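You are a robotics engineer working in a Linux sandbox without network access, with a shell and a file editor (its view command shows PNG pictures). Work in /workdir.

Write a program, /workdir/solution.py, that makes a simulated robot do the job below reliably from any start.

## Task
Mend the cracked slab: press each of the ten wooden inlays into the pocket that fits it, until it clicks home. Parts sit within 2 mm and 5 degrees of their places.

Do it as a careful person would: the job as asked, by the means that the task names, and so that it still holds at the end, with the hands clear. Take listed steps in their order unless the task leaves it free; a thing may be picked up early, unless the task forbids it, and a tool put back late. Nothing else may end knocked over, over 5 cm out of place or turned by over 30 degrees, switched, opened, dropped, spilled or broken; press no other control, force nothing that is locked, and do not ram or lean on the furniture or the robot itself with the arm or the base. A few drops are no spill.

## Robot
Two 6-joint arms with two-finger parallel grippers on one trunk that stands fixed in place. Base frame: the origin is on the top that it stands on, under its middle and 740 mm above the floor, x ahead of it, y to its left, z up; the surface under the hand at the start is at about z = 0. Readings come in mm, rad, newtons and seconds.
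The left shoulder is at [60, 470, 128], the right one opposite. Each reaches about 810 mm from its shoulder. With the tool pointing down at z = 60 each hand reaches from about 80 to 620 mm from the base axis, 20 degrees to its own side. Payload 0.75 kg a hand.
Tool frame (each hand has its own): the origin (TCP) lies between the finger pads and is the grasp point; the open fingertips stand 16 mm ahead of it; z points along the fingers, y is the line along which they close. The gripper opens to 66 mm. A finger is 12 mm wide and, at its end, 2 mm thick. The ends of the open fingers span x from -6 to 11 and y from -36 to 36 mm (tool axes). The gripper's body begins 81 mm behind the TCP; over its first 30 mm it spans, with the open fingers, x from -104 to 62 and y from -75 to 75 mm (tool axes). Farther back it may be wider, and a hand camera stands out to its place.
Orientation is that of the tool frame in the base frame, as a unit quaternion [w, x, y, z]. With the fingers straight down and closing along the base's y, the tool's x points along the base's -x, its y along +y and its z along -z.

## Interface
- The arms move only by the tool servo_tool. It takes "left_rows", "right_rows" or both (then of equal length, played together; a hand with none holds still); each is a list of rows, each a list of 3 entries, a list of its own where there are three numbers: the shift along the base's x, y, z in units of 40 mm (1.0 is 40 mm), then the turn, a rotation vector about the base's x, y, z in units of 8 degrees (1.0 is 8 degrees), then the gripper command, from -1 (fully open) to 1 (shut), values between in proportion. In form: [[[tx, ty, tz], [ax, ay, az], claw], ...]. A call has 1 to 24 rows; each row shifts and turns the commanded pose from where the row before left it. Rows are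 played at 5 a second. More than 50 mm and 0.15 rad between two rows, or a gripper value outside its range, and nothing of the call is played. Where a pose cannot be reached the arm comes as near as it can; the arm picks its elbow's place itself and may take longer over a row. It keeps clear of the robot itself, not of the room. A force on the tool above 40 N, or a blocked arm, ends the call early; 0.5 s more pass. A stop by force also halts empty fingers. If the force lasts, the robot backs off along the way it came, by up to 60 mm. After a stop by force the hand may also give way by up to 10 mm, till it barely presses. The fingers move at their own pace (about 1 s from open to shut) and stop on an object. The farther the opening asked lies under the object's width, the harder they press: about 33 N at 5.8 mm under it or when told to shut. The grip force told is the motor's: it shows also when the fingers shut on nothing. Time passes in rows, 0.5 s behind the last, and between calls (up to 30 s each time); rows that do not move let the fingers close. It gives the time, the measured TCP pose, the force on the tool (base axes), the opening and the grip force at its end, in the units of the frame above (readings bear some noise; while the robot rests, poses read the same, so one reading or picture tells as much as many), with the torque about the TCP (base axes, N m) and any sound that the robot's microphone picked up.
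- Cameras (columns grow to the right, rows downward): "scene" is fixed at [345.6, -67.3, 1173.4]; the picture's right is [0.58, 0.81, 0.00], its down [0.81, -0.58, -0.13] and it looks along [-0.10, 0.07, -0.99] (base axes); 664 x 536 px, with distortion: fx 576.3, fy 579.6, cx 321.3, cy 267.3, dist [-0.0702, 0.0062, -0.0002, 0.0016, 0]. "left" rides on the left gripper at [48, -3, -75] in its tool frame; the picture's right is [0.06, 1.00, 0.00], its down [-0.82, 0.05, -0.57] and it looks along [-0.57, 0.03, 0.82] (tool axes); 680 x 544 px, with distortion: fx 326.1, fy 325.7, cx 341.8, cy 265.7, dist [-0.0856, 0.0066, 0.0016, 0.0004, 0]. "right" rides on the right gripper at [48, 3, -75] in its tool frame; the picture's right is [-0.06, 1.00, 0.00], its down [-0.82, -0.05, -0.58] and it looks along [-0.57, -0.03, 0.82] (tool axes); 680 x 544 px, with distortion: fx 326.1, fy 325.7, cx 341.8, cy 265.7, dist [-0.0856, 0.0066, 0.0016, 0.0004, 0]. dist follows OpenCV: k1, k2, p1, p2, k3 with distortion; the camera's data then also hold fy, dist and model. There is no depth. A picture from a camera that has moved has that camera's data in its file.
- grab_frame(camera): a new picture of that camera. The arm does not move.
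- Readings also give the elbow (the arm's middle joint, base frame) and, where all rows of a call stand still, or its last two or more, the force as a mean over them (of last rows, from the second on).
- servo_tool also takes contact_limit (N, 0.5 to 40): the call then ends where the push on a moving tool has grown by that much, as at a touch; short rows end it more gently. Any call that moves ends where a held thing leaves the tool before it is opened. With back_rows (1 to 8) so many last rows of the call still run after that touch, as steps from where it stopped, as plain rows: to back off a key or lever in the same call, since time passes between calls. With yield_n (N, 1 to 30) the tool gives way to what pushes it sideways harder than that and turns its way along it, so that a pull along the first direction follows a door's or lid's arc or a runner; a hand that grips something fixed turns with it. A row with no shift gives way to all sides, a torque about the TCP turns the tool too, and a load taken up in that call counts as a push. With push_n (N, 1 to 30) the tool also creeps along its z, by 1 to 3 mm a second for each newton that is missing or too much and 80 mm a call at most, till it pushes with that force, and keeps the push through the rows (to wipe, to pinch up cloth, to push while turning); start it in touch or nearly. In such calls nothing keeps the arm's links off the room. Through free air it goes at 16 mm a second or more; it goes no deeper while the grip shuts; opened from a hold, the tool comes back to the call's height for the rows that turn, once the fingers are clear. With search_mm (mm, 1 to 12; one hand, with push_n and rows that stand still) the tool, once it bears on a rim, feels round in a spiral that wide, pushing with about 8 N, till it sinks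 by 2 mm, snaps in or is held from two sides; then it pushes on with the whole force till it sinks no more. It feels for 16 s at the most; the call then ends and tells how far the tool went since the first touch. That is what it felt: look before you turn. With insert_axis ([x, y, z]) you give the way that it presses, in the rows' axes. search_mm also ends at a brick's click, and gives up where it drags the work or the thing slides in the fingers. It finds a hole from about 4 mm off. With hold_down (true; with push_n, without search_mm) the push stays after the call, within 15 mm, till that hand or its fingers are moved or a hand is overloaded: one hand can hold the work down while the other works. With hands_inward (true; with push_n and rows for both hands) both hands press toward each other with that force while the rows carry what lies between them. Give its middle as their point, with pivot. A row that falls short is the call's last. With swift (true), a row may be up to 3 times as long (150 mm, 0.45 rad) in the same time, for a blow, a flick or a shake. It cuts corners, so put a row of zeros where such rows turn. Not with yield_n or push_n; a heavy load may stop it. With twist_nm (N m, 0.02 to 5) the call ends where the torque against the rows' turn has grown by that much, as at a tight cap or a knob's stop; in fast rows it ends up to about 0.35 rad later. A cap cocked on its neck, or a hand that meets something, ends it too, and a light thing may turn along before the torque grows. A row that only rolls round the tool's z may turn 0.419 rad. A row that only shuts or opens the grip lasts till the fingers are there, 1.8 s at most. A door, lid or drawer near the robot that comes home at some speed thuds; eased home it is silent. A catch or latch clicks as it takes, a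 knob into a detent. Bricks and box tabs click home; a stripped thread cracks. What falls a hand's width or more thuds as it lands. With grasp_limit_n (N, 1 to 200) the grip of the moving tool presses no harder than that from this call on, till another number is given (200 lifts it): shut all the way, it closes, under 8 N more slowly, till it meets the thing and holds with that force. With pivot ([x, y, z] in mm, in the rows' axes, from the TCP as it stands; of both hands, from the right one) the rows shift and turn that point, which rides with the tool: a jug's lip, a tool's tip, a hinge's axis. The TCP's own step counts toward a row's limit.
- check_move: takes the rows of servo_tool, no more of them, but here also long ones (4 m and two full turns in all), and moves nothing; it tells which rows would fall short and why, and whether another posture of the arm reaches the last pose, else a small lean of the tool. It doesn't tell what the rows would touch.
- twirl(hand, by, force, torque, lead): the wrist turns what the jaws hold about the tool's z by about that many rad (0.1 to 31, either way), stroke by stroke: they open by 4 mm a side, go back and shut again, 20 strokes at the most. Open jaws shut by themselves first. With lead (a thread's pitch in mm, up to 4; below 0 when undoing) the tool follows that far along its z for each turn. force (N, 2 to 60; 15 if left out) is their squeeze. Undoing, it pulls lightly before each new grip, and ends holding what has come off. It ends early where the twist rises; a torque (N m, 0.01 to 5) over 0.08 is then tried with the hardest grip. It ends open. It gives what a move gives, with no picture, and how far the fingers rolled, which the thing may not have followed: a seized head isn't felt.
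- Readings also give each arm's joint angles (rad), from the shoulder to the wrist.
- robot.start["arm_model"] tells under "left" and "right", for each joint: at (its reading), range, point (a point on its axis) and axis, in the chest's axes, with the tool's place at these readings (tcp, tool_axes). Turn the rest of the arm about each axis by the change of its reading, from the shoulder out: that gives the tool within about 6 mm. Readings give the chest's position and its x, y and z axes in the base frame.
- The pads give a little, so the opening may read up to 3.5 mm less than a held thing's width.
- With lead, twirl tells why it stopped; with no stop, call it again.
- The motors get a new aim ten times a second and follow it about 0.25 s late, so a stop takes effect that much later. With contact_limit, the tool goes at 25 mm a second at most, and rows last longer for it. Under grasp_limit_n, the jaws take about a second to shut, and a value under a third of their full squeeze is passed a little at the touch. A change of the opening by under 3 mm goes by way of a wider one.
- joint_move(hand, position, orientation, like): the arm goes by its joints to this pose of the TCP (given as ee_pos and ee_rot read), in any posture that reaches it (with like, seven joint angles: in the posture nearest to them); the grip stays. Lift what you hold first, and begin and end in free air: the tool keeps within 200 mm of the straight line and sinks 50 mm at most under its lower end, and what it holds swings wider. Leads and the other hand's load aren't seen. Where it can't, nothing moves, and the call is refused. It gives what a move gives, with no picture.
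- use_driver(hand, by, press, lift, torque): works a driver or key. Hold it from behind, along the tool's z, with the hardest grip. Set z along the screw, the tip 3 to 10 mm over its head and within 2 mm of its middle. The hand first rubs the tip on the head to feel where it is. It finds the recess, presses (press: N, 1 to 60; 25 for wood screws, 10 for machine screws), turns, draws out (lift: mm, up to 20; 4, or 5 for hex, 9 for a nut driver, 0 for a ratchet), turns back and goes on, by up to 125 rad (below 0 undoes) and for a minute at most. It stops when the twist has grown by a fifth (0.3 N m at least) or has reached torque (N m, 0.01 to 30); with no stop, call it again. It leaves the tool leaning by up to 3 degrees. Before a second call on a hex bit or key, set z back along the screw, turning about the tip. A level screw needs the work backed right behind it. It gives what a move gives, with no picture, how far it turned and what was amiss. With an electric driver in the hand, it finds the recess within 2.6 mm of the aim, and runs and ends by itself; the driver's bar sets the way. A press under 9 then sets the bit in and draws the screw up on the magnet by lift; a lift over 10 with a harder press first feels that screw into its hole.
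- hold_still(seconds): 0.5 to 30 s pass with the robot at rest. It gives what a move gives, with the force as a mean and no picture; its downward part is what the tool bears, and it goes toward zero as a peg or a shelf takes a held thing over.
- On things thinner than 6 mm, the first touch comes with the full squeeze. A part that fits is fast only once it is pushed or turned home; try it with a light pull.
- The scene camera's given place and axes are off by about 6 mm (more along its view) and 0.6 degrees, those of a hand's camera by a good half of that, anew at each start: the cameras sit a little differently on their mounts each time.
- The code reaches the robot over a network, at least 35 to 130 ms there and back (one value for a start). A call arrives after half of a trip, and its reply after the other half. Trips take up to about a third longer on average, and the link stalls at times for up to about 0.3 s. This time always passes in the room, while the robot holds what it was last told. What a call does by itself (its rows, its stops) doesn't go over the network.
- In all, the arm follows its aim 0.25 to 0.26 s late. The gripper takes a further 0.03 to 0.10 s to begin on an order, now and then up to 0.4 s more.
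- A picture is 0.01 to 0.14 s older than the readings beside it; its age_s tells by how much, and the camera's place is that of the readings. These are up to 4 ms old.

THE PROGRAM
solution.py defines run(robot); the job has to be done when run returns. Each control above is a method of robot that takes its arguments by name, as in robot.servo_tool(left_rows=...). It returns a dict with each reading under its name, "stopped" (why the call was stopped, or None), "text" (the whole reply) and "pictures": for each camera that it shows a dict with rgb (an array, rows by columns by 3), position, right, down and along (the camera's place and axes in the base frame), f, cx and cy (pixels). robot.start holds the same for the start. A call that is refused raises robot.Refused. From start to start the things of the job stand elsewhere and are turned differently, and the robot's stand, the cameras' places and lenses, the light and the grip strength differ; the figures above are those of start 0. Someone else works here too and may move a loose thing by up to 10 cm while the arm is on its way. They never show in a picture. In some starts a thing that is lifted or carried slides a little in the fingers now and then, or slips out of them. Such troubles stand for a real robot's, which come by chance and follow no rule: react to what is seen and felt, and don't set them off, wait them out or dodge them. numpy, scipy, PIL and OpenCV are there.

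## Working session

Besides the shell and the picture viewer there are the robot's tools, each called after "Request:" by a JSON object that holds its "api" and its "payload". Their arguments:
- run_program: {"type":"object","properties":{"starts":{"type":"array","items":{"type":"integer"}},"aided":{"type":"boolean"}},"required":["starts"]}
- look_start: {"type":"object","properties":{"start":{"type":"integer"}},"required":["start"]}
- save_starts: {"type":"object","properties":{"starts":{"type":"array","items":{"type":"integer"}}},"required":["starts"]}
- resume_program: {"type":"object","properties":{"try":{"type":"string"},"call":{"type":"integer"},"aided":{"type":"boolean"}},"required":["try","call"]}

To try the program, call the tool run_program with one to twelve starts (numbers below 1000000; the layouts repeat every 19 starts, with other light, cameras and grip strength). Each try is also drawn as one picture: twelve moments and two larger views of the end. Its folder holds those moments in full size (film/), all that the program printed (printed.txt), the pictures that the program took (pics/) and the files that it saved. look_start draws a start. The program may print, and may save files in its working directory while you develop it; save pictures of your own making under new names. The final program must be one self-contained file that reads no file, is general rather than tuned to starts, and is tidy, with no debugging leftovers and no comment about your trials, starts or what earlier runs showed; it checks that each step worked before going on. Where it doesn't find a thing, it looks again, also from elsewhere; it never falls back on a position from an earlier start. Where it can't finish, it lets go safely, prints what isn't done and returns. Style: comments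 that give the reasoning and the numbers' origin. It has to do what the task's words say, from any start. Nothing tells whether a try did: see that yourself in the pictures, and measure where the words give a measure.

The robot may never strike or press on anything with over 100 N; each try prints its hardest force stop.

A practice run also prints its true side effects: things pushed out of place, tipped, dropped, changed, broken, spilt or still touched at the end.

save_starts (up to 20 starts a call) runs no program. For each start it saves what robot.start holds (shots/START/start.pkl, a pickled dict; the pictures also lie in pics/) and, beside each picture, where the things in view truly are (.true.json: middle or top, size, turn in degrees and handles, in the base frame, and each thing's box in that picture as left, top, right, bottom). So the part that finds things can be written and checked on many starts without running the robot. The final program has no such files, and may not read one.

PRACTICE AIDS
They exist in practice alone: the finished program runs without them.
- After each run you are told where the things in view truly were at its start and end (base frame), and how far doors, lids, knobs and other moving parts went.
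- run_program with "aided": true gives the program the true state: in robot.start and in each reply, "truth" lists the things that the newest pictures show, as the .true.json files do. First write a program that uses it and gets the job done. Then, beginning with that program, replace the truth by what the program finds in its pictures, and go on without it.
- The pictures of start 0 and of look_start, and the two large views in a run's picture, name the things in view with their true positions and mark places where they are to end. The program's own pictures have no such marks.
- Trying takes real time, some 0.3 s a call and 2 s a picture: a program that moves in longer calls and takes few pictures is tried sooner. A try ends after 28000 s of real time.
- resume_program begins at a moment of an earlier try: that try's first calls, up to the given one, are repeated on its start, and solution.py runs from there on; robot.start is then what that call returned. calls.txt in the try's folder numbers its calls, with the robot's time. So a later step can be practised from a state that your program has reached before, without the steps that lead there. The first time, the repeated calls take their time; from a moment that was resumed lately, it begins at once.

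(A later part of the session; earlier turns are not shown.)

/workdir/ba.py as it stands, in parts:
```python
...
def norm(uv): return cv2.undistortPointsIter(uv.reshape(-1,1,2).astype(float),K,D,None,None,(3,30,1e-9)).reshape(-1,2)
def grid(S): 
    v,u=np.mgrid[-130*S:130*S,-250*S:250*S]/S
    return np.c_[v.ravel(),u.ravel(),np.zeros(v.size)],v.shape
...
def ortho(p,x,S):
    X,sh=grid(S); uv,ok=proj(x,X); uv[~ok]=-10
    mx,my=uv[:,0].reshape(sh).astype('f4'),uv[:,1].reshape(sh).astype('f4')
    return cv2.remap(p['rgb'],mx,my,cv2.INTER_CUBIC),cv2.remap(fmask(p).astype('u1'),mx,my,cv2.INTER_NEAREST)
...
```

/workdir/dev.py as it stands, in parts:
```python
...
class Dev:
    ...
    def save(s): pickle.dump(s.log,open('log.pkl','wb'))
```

Request:
{"api": "run_program", "payload": {"starts": [3], "aided": true}}

```text
start 3: the program ran to its end; ended at 96 s after 115 calls; force stops 0; side effects: none; picture: runs/005_start3/film.png
truly, at the start (base frame, mm): butterfly inlay middle [226.0, -440.0, 11.0], turned -122.0 degrees; butterfly inlay middle [258.0, 470.0, 11.0], turned -106.0 degrees; butterfly inlay middle [201.0, 293.0, 11.0], turned 168.0 degrees; butterfly inlay middle [425.0, -355.0, 11.0], turned 74.0 degrees; butterfly inlay middle [374.0, 328.0, 11.0], turned -83.0 degrees; butterfly inlay middle [501.0, -114.0, 11.0], turned -95.0 degrees; butterfly inlay middle [506.0, 88.0, 11.0], turned 13.0 degrees; round inlay middle [107.0, 166.0, 11.0], turned 13.0 degrees; round inlay middle [117.0, -237.0, 11.0], turned 174.0 degrees; round inlay middle [345.0, -449.0, 11.0], turned 54.0 degrees; cracked slab middle [318.0, 0.0, 15.0], turned -90.0 degrees
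truly, at the end (base frame, mm): butterfly inlay middle [226.0, -440.0, 11.0], turned -122.0 degrees; butterfly inlay middle [258.0, 470.0, 11.0], turned -106.0 degrees; butterfly inlay middle [201.0, 293.0, 11.0], turned 168.0 degrees; butterfly inlay middle [425.0, -355.0, 11.0], turned 74.0 degrees; butterfly inlay middle [374.0, 328.0, 11.0], turned -83.0 degrees; butterfly inlay middle [501.0, -114.0, 11.0], turned -95.0 degrees; butterfly inlay middle [506.0, 88.0, 11.0], turned 13.0 degrees; round inlay middle [107.0, 166.0, 11.0], turned 13.0 degrees; round inlay middle [117.0, -237.0, 11.0], turned 174.0 degrees; round inlay middle [345.0, -449.0, 11.0], turned 54.0 degrees
one 1.9
 left t 63.1 at [303.7  95.8 150.5] err [-4.3   3.12  0.5 ] [ 1.06  2.07 -0.77] F [-5.1, 6.2, -2.5] w 65.9 None 1.8
 left t 64.7 at [316.6  92.6 149. ] err [-4.87  2.3  -1.  ] [ 0.43  1.58 -0.92] F [-5.4, 6.5, -1.4] w 65.9 None 1.5
 left t 66.4 at [329.1  97.6 149.1] err [-4.22  0.46 -0.9 ] [-0.05  0.87 -0.86] F [-4.0, 3.4, -2.0] w 65.9 None 1.9
 left t 68.0 at [335.5 108.4 145.5] err [-2.5 -1.6 -4.5] [ 0.34  0.23 -0.8 ] F [5.3, -7.9, 1.1] w 65.9 None 1.9
 left t 69.7 at [330.4 121.5 145.4] err [-2.92 -1.36 -4.6 ] [ 1.16 -0.19 -0.74] F [4.7, -7.6, 0.5] w 65.9 None 1.3
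 left t 71.3 at [322.8 131.2 145.6] err [ 1.33  1.5  -4.4 ] [ 1.95 -0.01 -0.07] F [5.7, -6.1, 0.9] w 65.9 None 1.7
 left t 72.5 at [316.2 132.4 145.8] err [ 1.67  2.7  -4.2 ] [ 2.58  0.23 -0.02] F [3.2, -3.4, 0.1] w 65.9 None 1.4
 left t 74.0 at [316.5 131.  145.8] err [-4.97  1.3  -4.2 ] [ 2.27 -0.04  0.02] F [-1.2, 1.8, -2.0] w 65.9 None 1.0
 left t 75.6 at [328.9 124.8 149.7] err [-4.42  1.94 -0.3 ] [ 1.07 -0.59 -0.01] F [-7.1, 6.2, -2.6] w 65.9 None 1.5
 left t 77.2 at [334.7 114.  149.9] err [-3.3  4.  -0.1] [ 0.23 -0.34  0.34] F [-4.0, 4.8, -1.7] w 65.9 None 1.5
 left t 78.6 at [329.6 130.  146.6] err [-0.4  0.  -3.4] [ 0.53  0.42 -0.37] F [5.1, -5.3, 0.4] w 65.9 None 1.1
 left t 80.2 at [326.4 133.2 150.3] err [-3.6  3.2  0.3] [ 0.19 -0.42  0.43] F [-6.2, 5.1, -2.1] w 65.9 None 1.3
 left t 81.7 at [328.7 133.8 150.6] err [-1.3  3.8  0.6] [-0.3   0.51 -0.26] F [-5.2, 7.6, -2.6] w 65.9 None 1.6
 left t 83.3 at [329.5 129.6 146.1] err [-0.5 -0.4 -3.9] [0.66 0.36 0.05] F [4.2, -6.1, 0.3] w 65.9 None 2.5
 left t 84.5 at [328.5 135.  150.4] err [-1.5  5.   0.4] [-0.46  0.11  0.  ] F [-4.4, 5.8, -0.5] w 65.9 None 1.5
 left t 86.3 at [375.  329.8 152.1] err [1.  1.8 2.1] [-0.46  0.46  0.11] F [6.4, -1.7, 1.0] w 65.9 None 2.5
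 left t 87.5 at [372.5 331.6  68.7] err [-1.5  3.6  8.7] [-0.89 -0.51 -0.23] F [1.0, 0.6, 1.4] w 65.9 None 1.7
 left t 88.9 at [347.7 331.7  53.1] err [-2.3  3.7  3.1] [-0.47  0.29  0.01] F [4.9, -2.4, -0.6] w 65.9 None 2.2
 left t 90.6 at [255.1 468.2  75.8] err [-2.9 -1.8  5.8] [-1.15 -0.23  0.  ] F [3.6, 0.5, 0.2] w 65.9 None 2.3
 left t 92.0 at [226.7 469.2  60.5] err [-3.3 -0.8  5.5] [-0.88 -0.07 -0.78] F [2.5, -2.1, 1.7] w 65.9 None 1.2
 left t 93.9 at [196.6 302.8  71.2] err [-4.4  9.8  1.2] [-0.34 -0.57 -0.11] F [-1.3, 4.4, -0.6] w 65.9 None 2.5
 left t 95.9 at [297.9 400.9 252.5] err [-2.1  0.9  2.5] [-0.69  0.11  0.  ] F [-3.5, 0.6, -3.4] w 65.9 None 2.5
```

```bash
cd /workdir; python3 -c "
import cv2,numpy as np,pickle
L=[l for l in pickle.load(open('runs/005_start3/log.pkl','rb')) if l['tag']=='inlay']
ims=[cv2.resize(l['pic']['rgb'][20:320,200:450,::-1],None,fx=1.6,fy=1.6,interpolation=cv2.INTER_CUBIC) for l in L]
cv2.imwrite('v/a.png',np.vstack([np.hstack(ims[k:k+5]) for k in range(0,10,5)]))
"; grep right runs/005_start3/printed.txt | head -24
```

```text
 right t 3.4 at [ 329.8 -103.   173.7] err [-0.2 -3.   3.7] [ 0.34 -0.57  0.11] F [1.2, 0.5, 2.3] w 65.9 None 0.7
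 right t 4.1 at [ 335.3 -111.6  151.5] err [-2.7 -1.6  1.5] [ 0.23 -0.34 -0.11] F [1.1, 1.4, 2.7] w 65.9 None 0.5
 right t 5.8 at [ 331.8 -101.8  149.5] err [-1.52 -4.66 -0.5 ] [ 0.09  0.76 -0.74] F [-4.7, -7.2, -2.5] w 65.9 None 0.9
 right t 7.5 at [321.7 -94.2 149.6] err [ 0.23 -3.9  -0.4 ] [-0.43  1.58 -0.8 ] F [-4.2, -6.1, -2.2] w 65.9 None 0.9
 right t 9.1 at [310.8 -92.8 144.1] err [ 2.8  -0.12 -5.9 ] [-1.57  2.1  -0.98] F [4.2, 5.3, 0.2] w 65.9 None 1.1
 right t 10.7 at [ 301.5 -104.8  143.5] err [ 2.29 -1.64 -6.5 ] [-2.22  1.9  -0.98] F [4.8, 6.7, 0.2] w 65.9 None 0.9
 right t 12.3 at [ 297.7 -115.3  144.9] err [-1.51  1.54 -5.1 ] [-2.89  1.24 -0.3 ] F [3.9, 6.5, 1.4] w 65.9 None 0.9
 right t 14.1 at [ 299.  -107.4  149.9] err [-0.21 -4.24 -0.1 ] [-1.92  1.62 -0.04] F [-2.4, -6.0, -2.1] w 65.9 None 1.0
 right t 15.7 at [303.7 -96.  150.2] err [-4.3  -3.32  0.2 ] [-1.11  1.97  0.25] F [-3.3, -4.2, -1.2] w 65.9 None 0.9
 right t 17.4 at [317.  -91.8 149.3] err [-4.47 -1.5  -0.7 ] [-0.36  1.5   0.67] F [-5.1, -6.6, -2.8] w 65.9 None 1.1
 right t 19.0 at [329.8 -96.7 148.8] err [-3.52  0.44 -1.2 ] [0.41 0.88 0.75] F [0.9, 1.0, 1.9] w 65.9 None 1.3
 right t 20.6 at [ 334.7 -109.5  144. ] err [-3.3  0.5 -6. ] [-0.57  0.34  0.92] F [5.9, 6.9, 0.7] w 65.9 None 0.8
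 right t 22.2 at [ 331.2 -121.   144.1] err [-2.12  1.86 -5.9 ] [-1.05  0.14  0.74] F [5.0, 7.4, 0.6] w 65.9 None 0.8
 right t 24.0 at [ 323.5 -132.3  145.7] err [ 2.03 -2.6  -4.3 ] [-1.85 -0.24  0.07] F [4.9, 5.5, 1.0] w 65.9 None 0.8
 right t 25.2 at [ 316.7 -132.   145.9] err [ 2.17 -2.3  -4.1 ] [-2.27  0.04  0.18] F [4.3, 5.2, -0.7] w 65.9 None 0.7
 right t 26.4 at [ 317.5 -130.9  146.2] err [-3.97 -1.2  -3.8 ] [-2.01 -0.26 -0.1 ] F [0.2, 1.4, -0.6] w 65.9 None 0.6
 right t 28.2 at [ 329.6 -124.9  150.7] err [-3.72 -2.04  0.7 ] [-0.64 -0.74 -0.24] F [-5.1, -5.8, -0.8] w 65.9 None 0.9
 right t 29.8 at [ 336.3 -113.2  149.3] err [-1.7 -3.2 -0.7] [-0.23  0.   -0.57] F [-4.8, -5.7, -1.1] w 65.9 None 0.9
 right t 31.2 at [ 330.8 -131.3  145.5] err [ 0.8 -1.3 -4.5] [-0.25  0.55  0.07] F [4.2, 6.1, 0.3] w 65.9 None 0.8
 right t 32.9 at [ 327.3 -133.4  150.3] err [-2.7 -3.4  0.3] [-0.19 -0.42 -0.43] F [-6.4, -4.8, -1.7] w 65.9 None 1.1
 right t 34.3 at [ 328.9 -131.1  146.2] err [-1.1 -1.1 -3.8] [-0.55  0.64 -0.35] F [3.2, 5.3, -0.7] w 65.9 None 1.1
 right t 35.9 at [ 328.6 -134.   150.2] err [-1.4 -4.   0.2] [0.42 0.38 0.17] F [-4.5, -6.7, -1.5] w 65.9 None 1.3
 right t 37.2 at [ 329.  -129.3  144.7] err [-1.   0.7 -5.3] [-0.69  0.23 -0.46] F [4.7, 7.4, 1.2] w 65.9 None 1.1
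 right t 39.2 at [ 423.7 -358.7  146.1] err [-1.3 -3.7 -3.9] [ 0.23  0.69 -0.11] F [4.2, 1.4, -0.6] w 65.9 None 1.7
```

View /workdir/v/a.png

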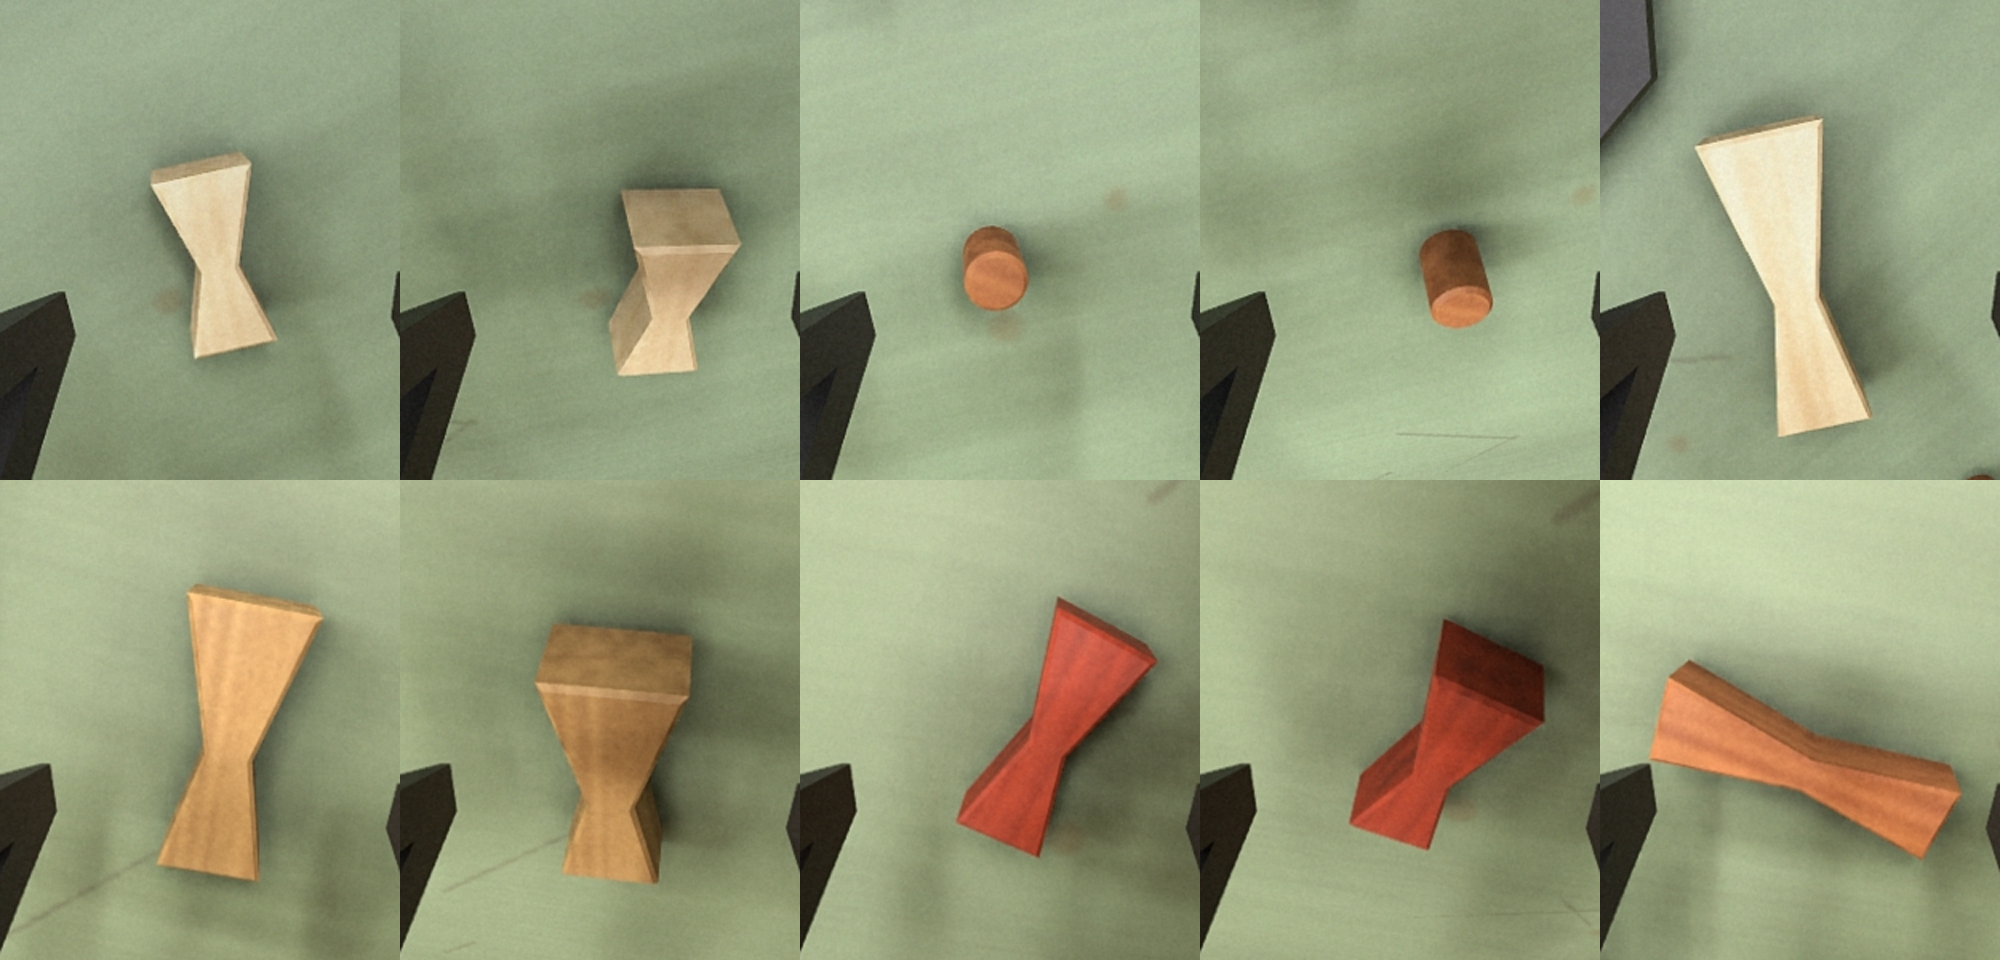

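```bash
cd /workdir; cat > tr.py <<'EOF'
from ba import *
from scipy.ndimage import gaussian_filter1d, gaussian_filter
from scipy.interpolate import CubicSpline, LSQUnivariateSpline
xs,par=pickle.load(open('ba2.pkl','rb'))
S=4; acc=0;ws=0; X,sh=grid(S)
for i,(p,x) in enumerate(zip(P,xs)):
    if i in (13,14): continue
    im,m=ortho(p,x,S)
    d=np.linalg.norm(X-x[3:],axis=1).reshape(sh); w=(cv2.GaussianBlur(cv2.erode(m,np.ones((21,21))).astype('f4'),(0,0),5)*(x[5]/d)**8)[...,None]; acc=acc+im*w; ws=ws+w
O=acc/(ws+1e-12); np.save('ortho.npy',O.astype('f4'))
EOF
python3 tr.py; cat > tr2.py <<'EOF'
import numpy as np,cv2
from scipy.ndimage import gaussian_filter
from scipy.interpolate import CubicSpline
O=np.load('ortho.npy'); S=4
ys=np.arange(-216,217,1.0)
def trace(ch,lo,hi,sg,yy,sig=1):
    g=np.gradient(gaussian_filter(ch,(sig,2)),axis=0)*sg; out=[]
    for j,y in enumerate(yy):
        a=int((np.broadcast_to(lo,yy.shape)[j]+130)*S); b=int((np.broadcast_to(hi,yy.shape)[j]+130)*S); c=g[a:b,int((y+250)*S)]; k=c[1:-1].argmax()+1
        out.append((a+k+.5*(c[k-1]-c[k+1])/(c[k-1]-2*c[k]+c[k+1]))/S-130)
    return np.array(out)
def spl(yy,v,kn):
    A=CubicSpline(kn,np.eye(len(kn)))(yy); w=np.ones(len(yy))
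    D=np.diff(np.eye(len(kn)),2,axis=0)*.02
    for i in range(8):
        c=np.linalg.lstsq(np.vstack([A*w[:,None],D]),np.r_[v*w,np.zeros(len(D))],rcond=None)[0]; r=A@c-v; w=1/np.sqrt(1+(r/.2)**2)
    print(np.round(c,1).tolist(),'res',np.round(np.percentile(np.abs(r),[50,90,99]),2)); return c
kn=np.linspace(-220,220,21)
G=O[...,1]; R=O[...,0]
ni=trace(G,-92,-65,-1,ys,3); no=trace(R,ni-16,ni-5,1,ys)
fi=trace(G,65,92,1,ys,3); fo=trace(R,fi+5,fi+16,-1,ys)
C=[spl(ys,v,kn) for v in (no,ni,fi,fo)]
print(np.round(C[1]-C[0],1),np.round(C[3]-C[2],1))
B=O[...,2]-O[...,0]
yy=np.array([y for y in np.arange(-152,218,.5) if min(abs(y-p)-w for p,w in zip([-128,-80,-28,24,76,130,185],[6,6,8.5,7,7,8,9]))>0])
mid=trace(np.cumsum(gaussian_filter(B,(3,1)),axis=0),-25,20,1,yy)
a=trace(B,mid-7,mid+1,1,yy); b=trace(B,mid-1,mid+7,-1,yy)
kc=np.linspace(-156,220,26)
ca=spl(yy,a,kc); cb=spl(yy,b,kc)
im=O[...,::-1].clip(0,255).astype('u1').copy()
for c,k in [(c,kn) for c in C]+[(ca,kc),(cb,kc)]:
    y=np.arange(k[0],k[-1],3.)
    for u,v in zip(y,CubicSpline(k,c)(y)): cv2.circle(im,(int((u+250)*S),int((v+130)*S)),1,(0,0,255),-1)
cv2.imwrite('v/a.png',im)
for v in np.arange(-100,-78,.5): print(v,np.round(O[int((v+130)*4),int(200*4)]),end=' | ')
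EOF
python3 tr2.py
```

```text
[-93.8, -96.1, -97.6, -97.8, -96.1, -93.8, -91.6, -90.5, -90.0, -89.8, -88.7, -86.9, -85.6, -85.8, -87.6, -90.3, -92.6, -93.7, -93.7, -94.3, -95.1] res [0.07 0.18 0.29]
[-84.3, -86.2, -87.1, -87.0, -86.7, -83.8, -81.1, -80.1, -79.7, -79.4, -78.6, -77.2, -75.5, -75.9, -77.3, -80.0, -82.5, -84.3, -84.4, -84.4, -84.5] res [0.06 0.25 0.86]
[77.1, 78.1, 78.7, 78.2, 79.6, 81.7, 84.5, 86.2, 87.3, 84.8, 82.7, 81.3, 81.6, 81.1, 79.5, 78.2, 75.1, 74.0, 74.5, 75.7, 78.0] res [0.12 0.73 1.9 ]
[86.9, 87.7, 88.1, 88.2, 89.5, 91.6, 94.3, 96.0, 96.1, 94.8, 93.0, 91.8, 91.2, 90.9, 90.0, 87.8, 85.5, 83.8, 83.9, 85.6, 87.6] res [0.06 0.14 0.21]
[ 9.5  9.8 10.5 10.8  9.4 10.  10.4 10.4 10.3 10.4 10.1  9.8 10.1  9.9
 10.2 10.3 10.1  9.4  9.3  9.9 10.7] [ 9.8  9.6  9.4 10.   9.9  9.9  9.9  9.8  8.8 10.1 10.3 10.4  9.6  9.8
 10.6  9.6 10.4  9.8  9.5  9.9  9.6]
[-5.9, -1.5, 0.5, 0.3, -0.1, 0.8, 4.2, 7.8, 10.2, 9.2, 4.5, -0.6, -6.2, -7.6, -7.4, -7.2, -6.9, -10.4, -12.6, -14.5, -13.1, -7.4, -2.9, 3.1, 3.7, 2.8] res [0.02 0.07 0.15]
[-3.8, 0.5, 2.4, 2.3, 1.8, 3.2, 6.1, 10.5, 12.8, 11.9, 8.1, 1.8, -1.9, -4.4, -3.8, -2.2, -3.5, -4.9, -8.7, -9.7, -7.4, -3.3, 4.2, 7.5, 10.1, 9.1] res [0.03 0.08 0.14]
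-100.0 [132. 146. 123.] | -99.5 [134. 148. 124.] | -99.0 [131. 145. 123.] | -98.5 [132. 144. 123.] | -98.0 [133. 145. 123.] | -97.5 [129. 143. 120.] | -97.0 [130. 143. 120.] | -96.5 [130. 142. 120.] | -96.0 [131. 144. 121.] | -95.5 [131. 144. 120.] | -95.0 [134. 145. 122.] | -94.5 [133. 144. 121.] | -94.0 [136. 148. 124.] | -93.5 [138. 149. 126.] | -93.0 [135. 146. 124.] | -92.5 [137. 149. 125.] | -92.0 [141. 150. 126.] | -91.5 [129. 124. 100.] | -91.0 [134. 110.  86.] | -90.5 [169. 134. 106.] | -90.0 [203. 167. 130.] | -89.5 [226. 196. 152.] | -89.0 [232. 207. 159.] | -88.5 [231. 209. 160.] | -88.0 [230. 207. 159.] | -87.5 [230. 208. 158.] | -87.0 [230. 206. 157.] | -86.5 [230. 207. 157.] | -86.0 [229. 206. 157.] | -85.5 [231. 207. 158.] | -85.0 [231. 208. 159.] | -84.5 [232. 209. 159.] | -84.0 [232. 208. 158.] | -83.5 [232. 207. 157.] | -83.0 [231. 205. 155.] | -82.5 [231. 202. 152.] | -82.0 [229. 195. 148.] | -81.5 [225. 187. 141.] | -81.0 [219. 178. 136.] | -80.5 [208. 165. 127.] | -80.0 [195. 153. 120.] | -79.5 [178. 139. 112.] | -79.0 [154. 119.  97.] | -78.5 [143. 109.  90.] | 
```

View /workdir/v/a.png

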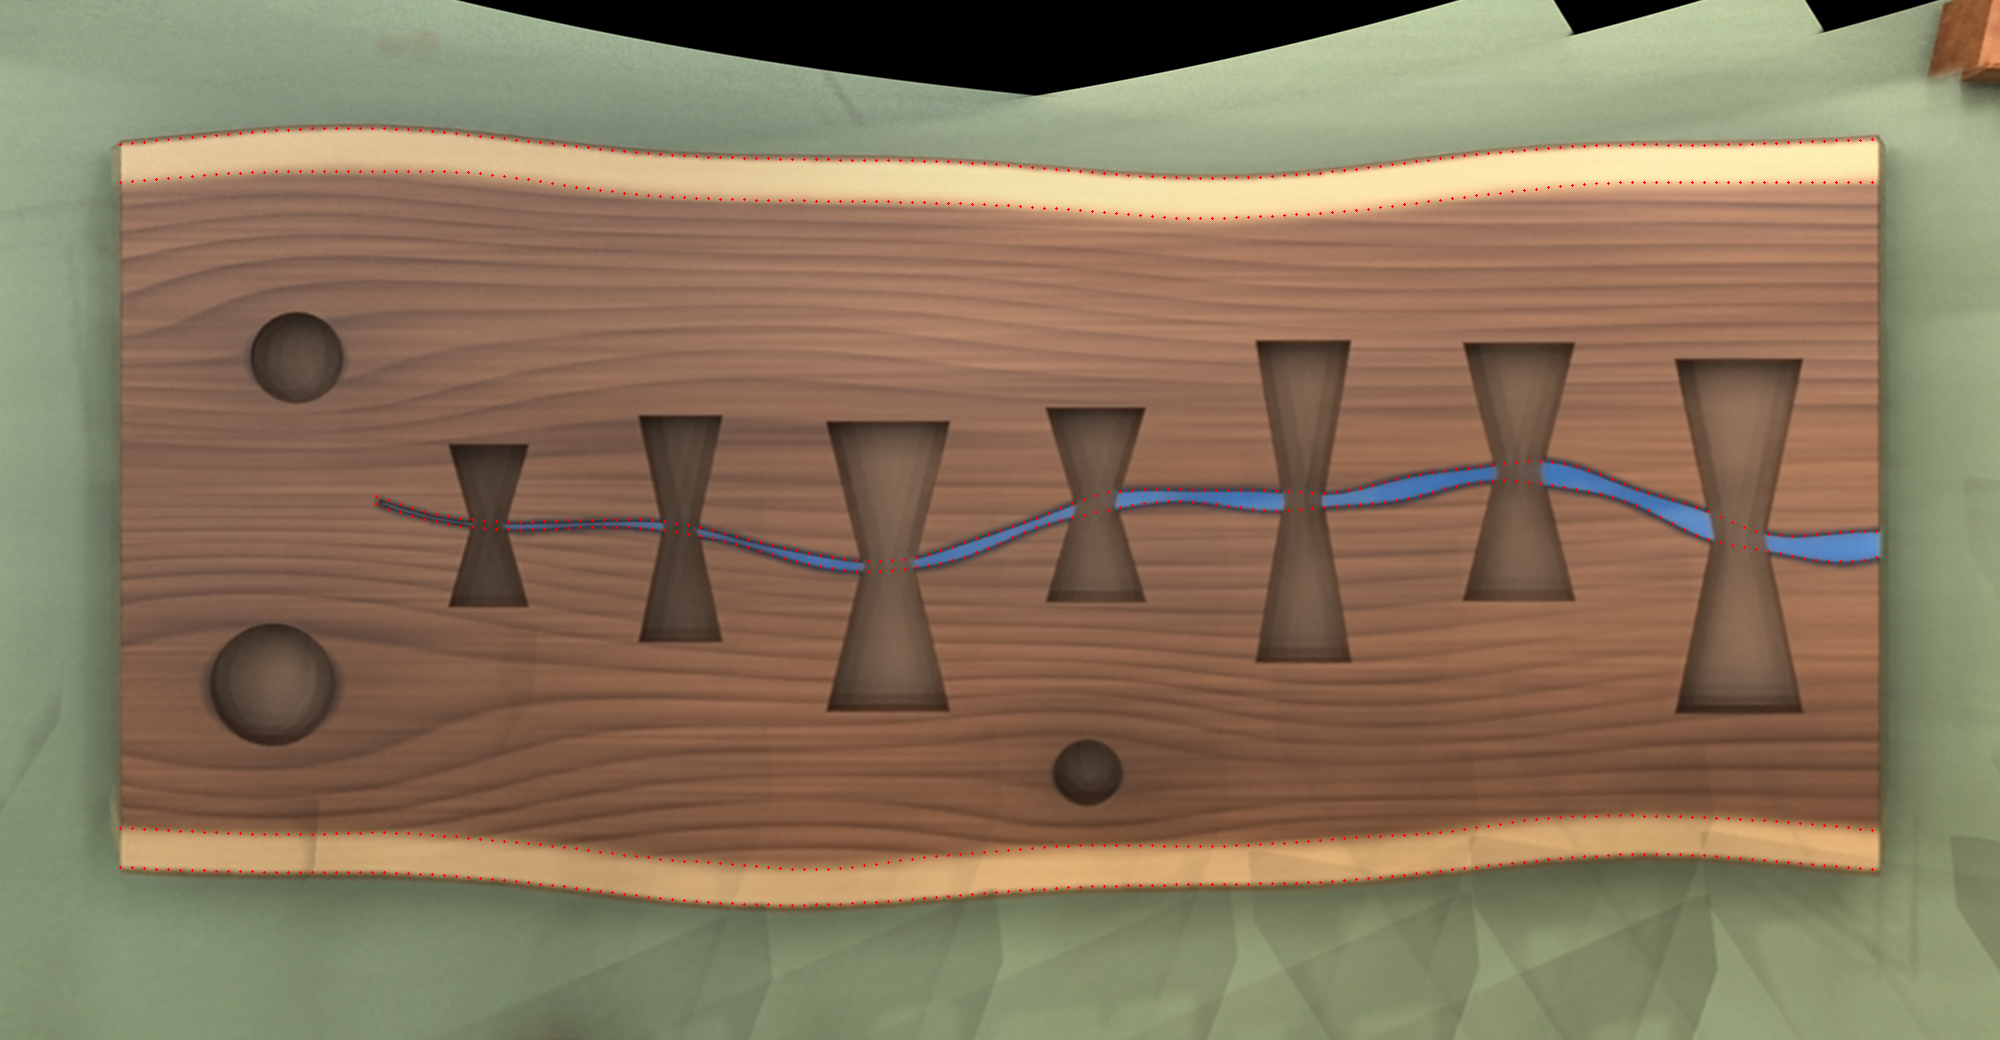

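```bash
cd /workdir; python3 -c "
import cv2,numpy as np
ims=[cv2.imread(f'runs/003_start0/pics/{k:03d}_right.png') for k in (53,56,58)]
ims=[(255*(i/255.)**.55).astype('u1') for i in ims]
z=[cv2.resize(i[190:281,c-57:c+56],(680,544),interpolation=cv2.INTER_CUBIC) for i,c in zip([ims[0],ims[1],ims[0]],(220,355,490))]
cv2.imwrite('v/a.png',np.vstack([np.hstack(ims),np.hstack(z)]))
"
```

```text
(no output)
```

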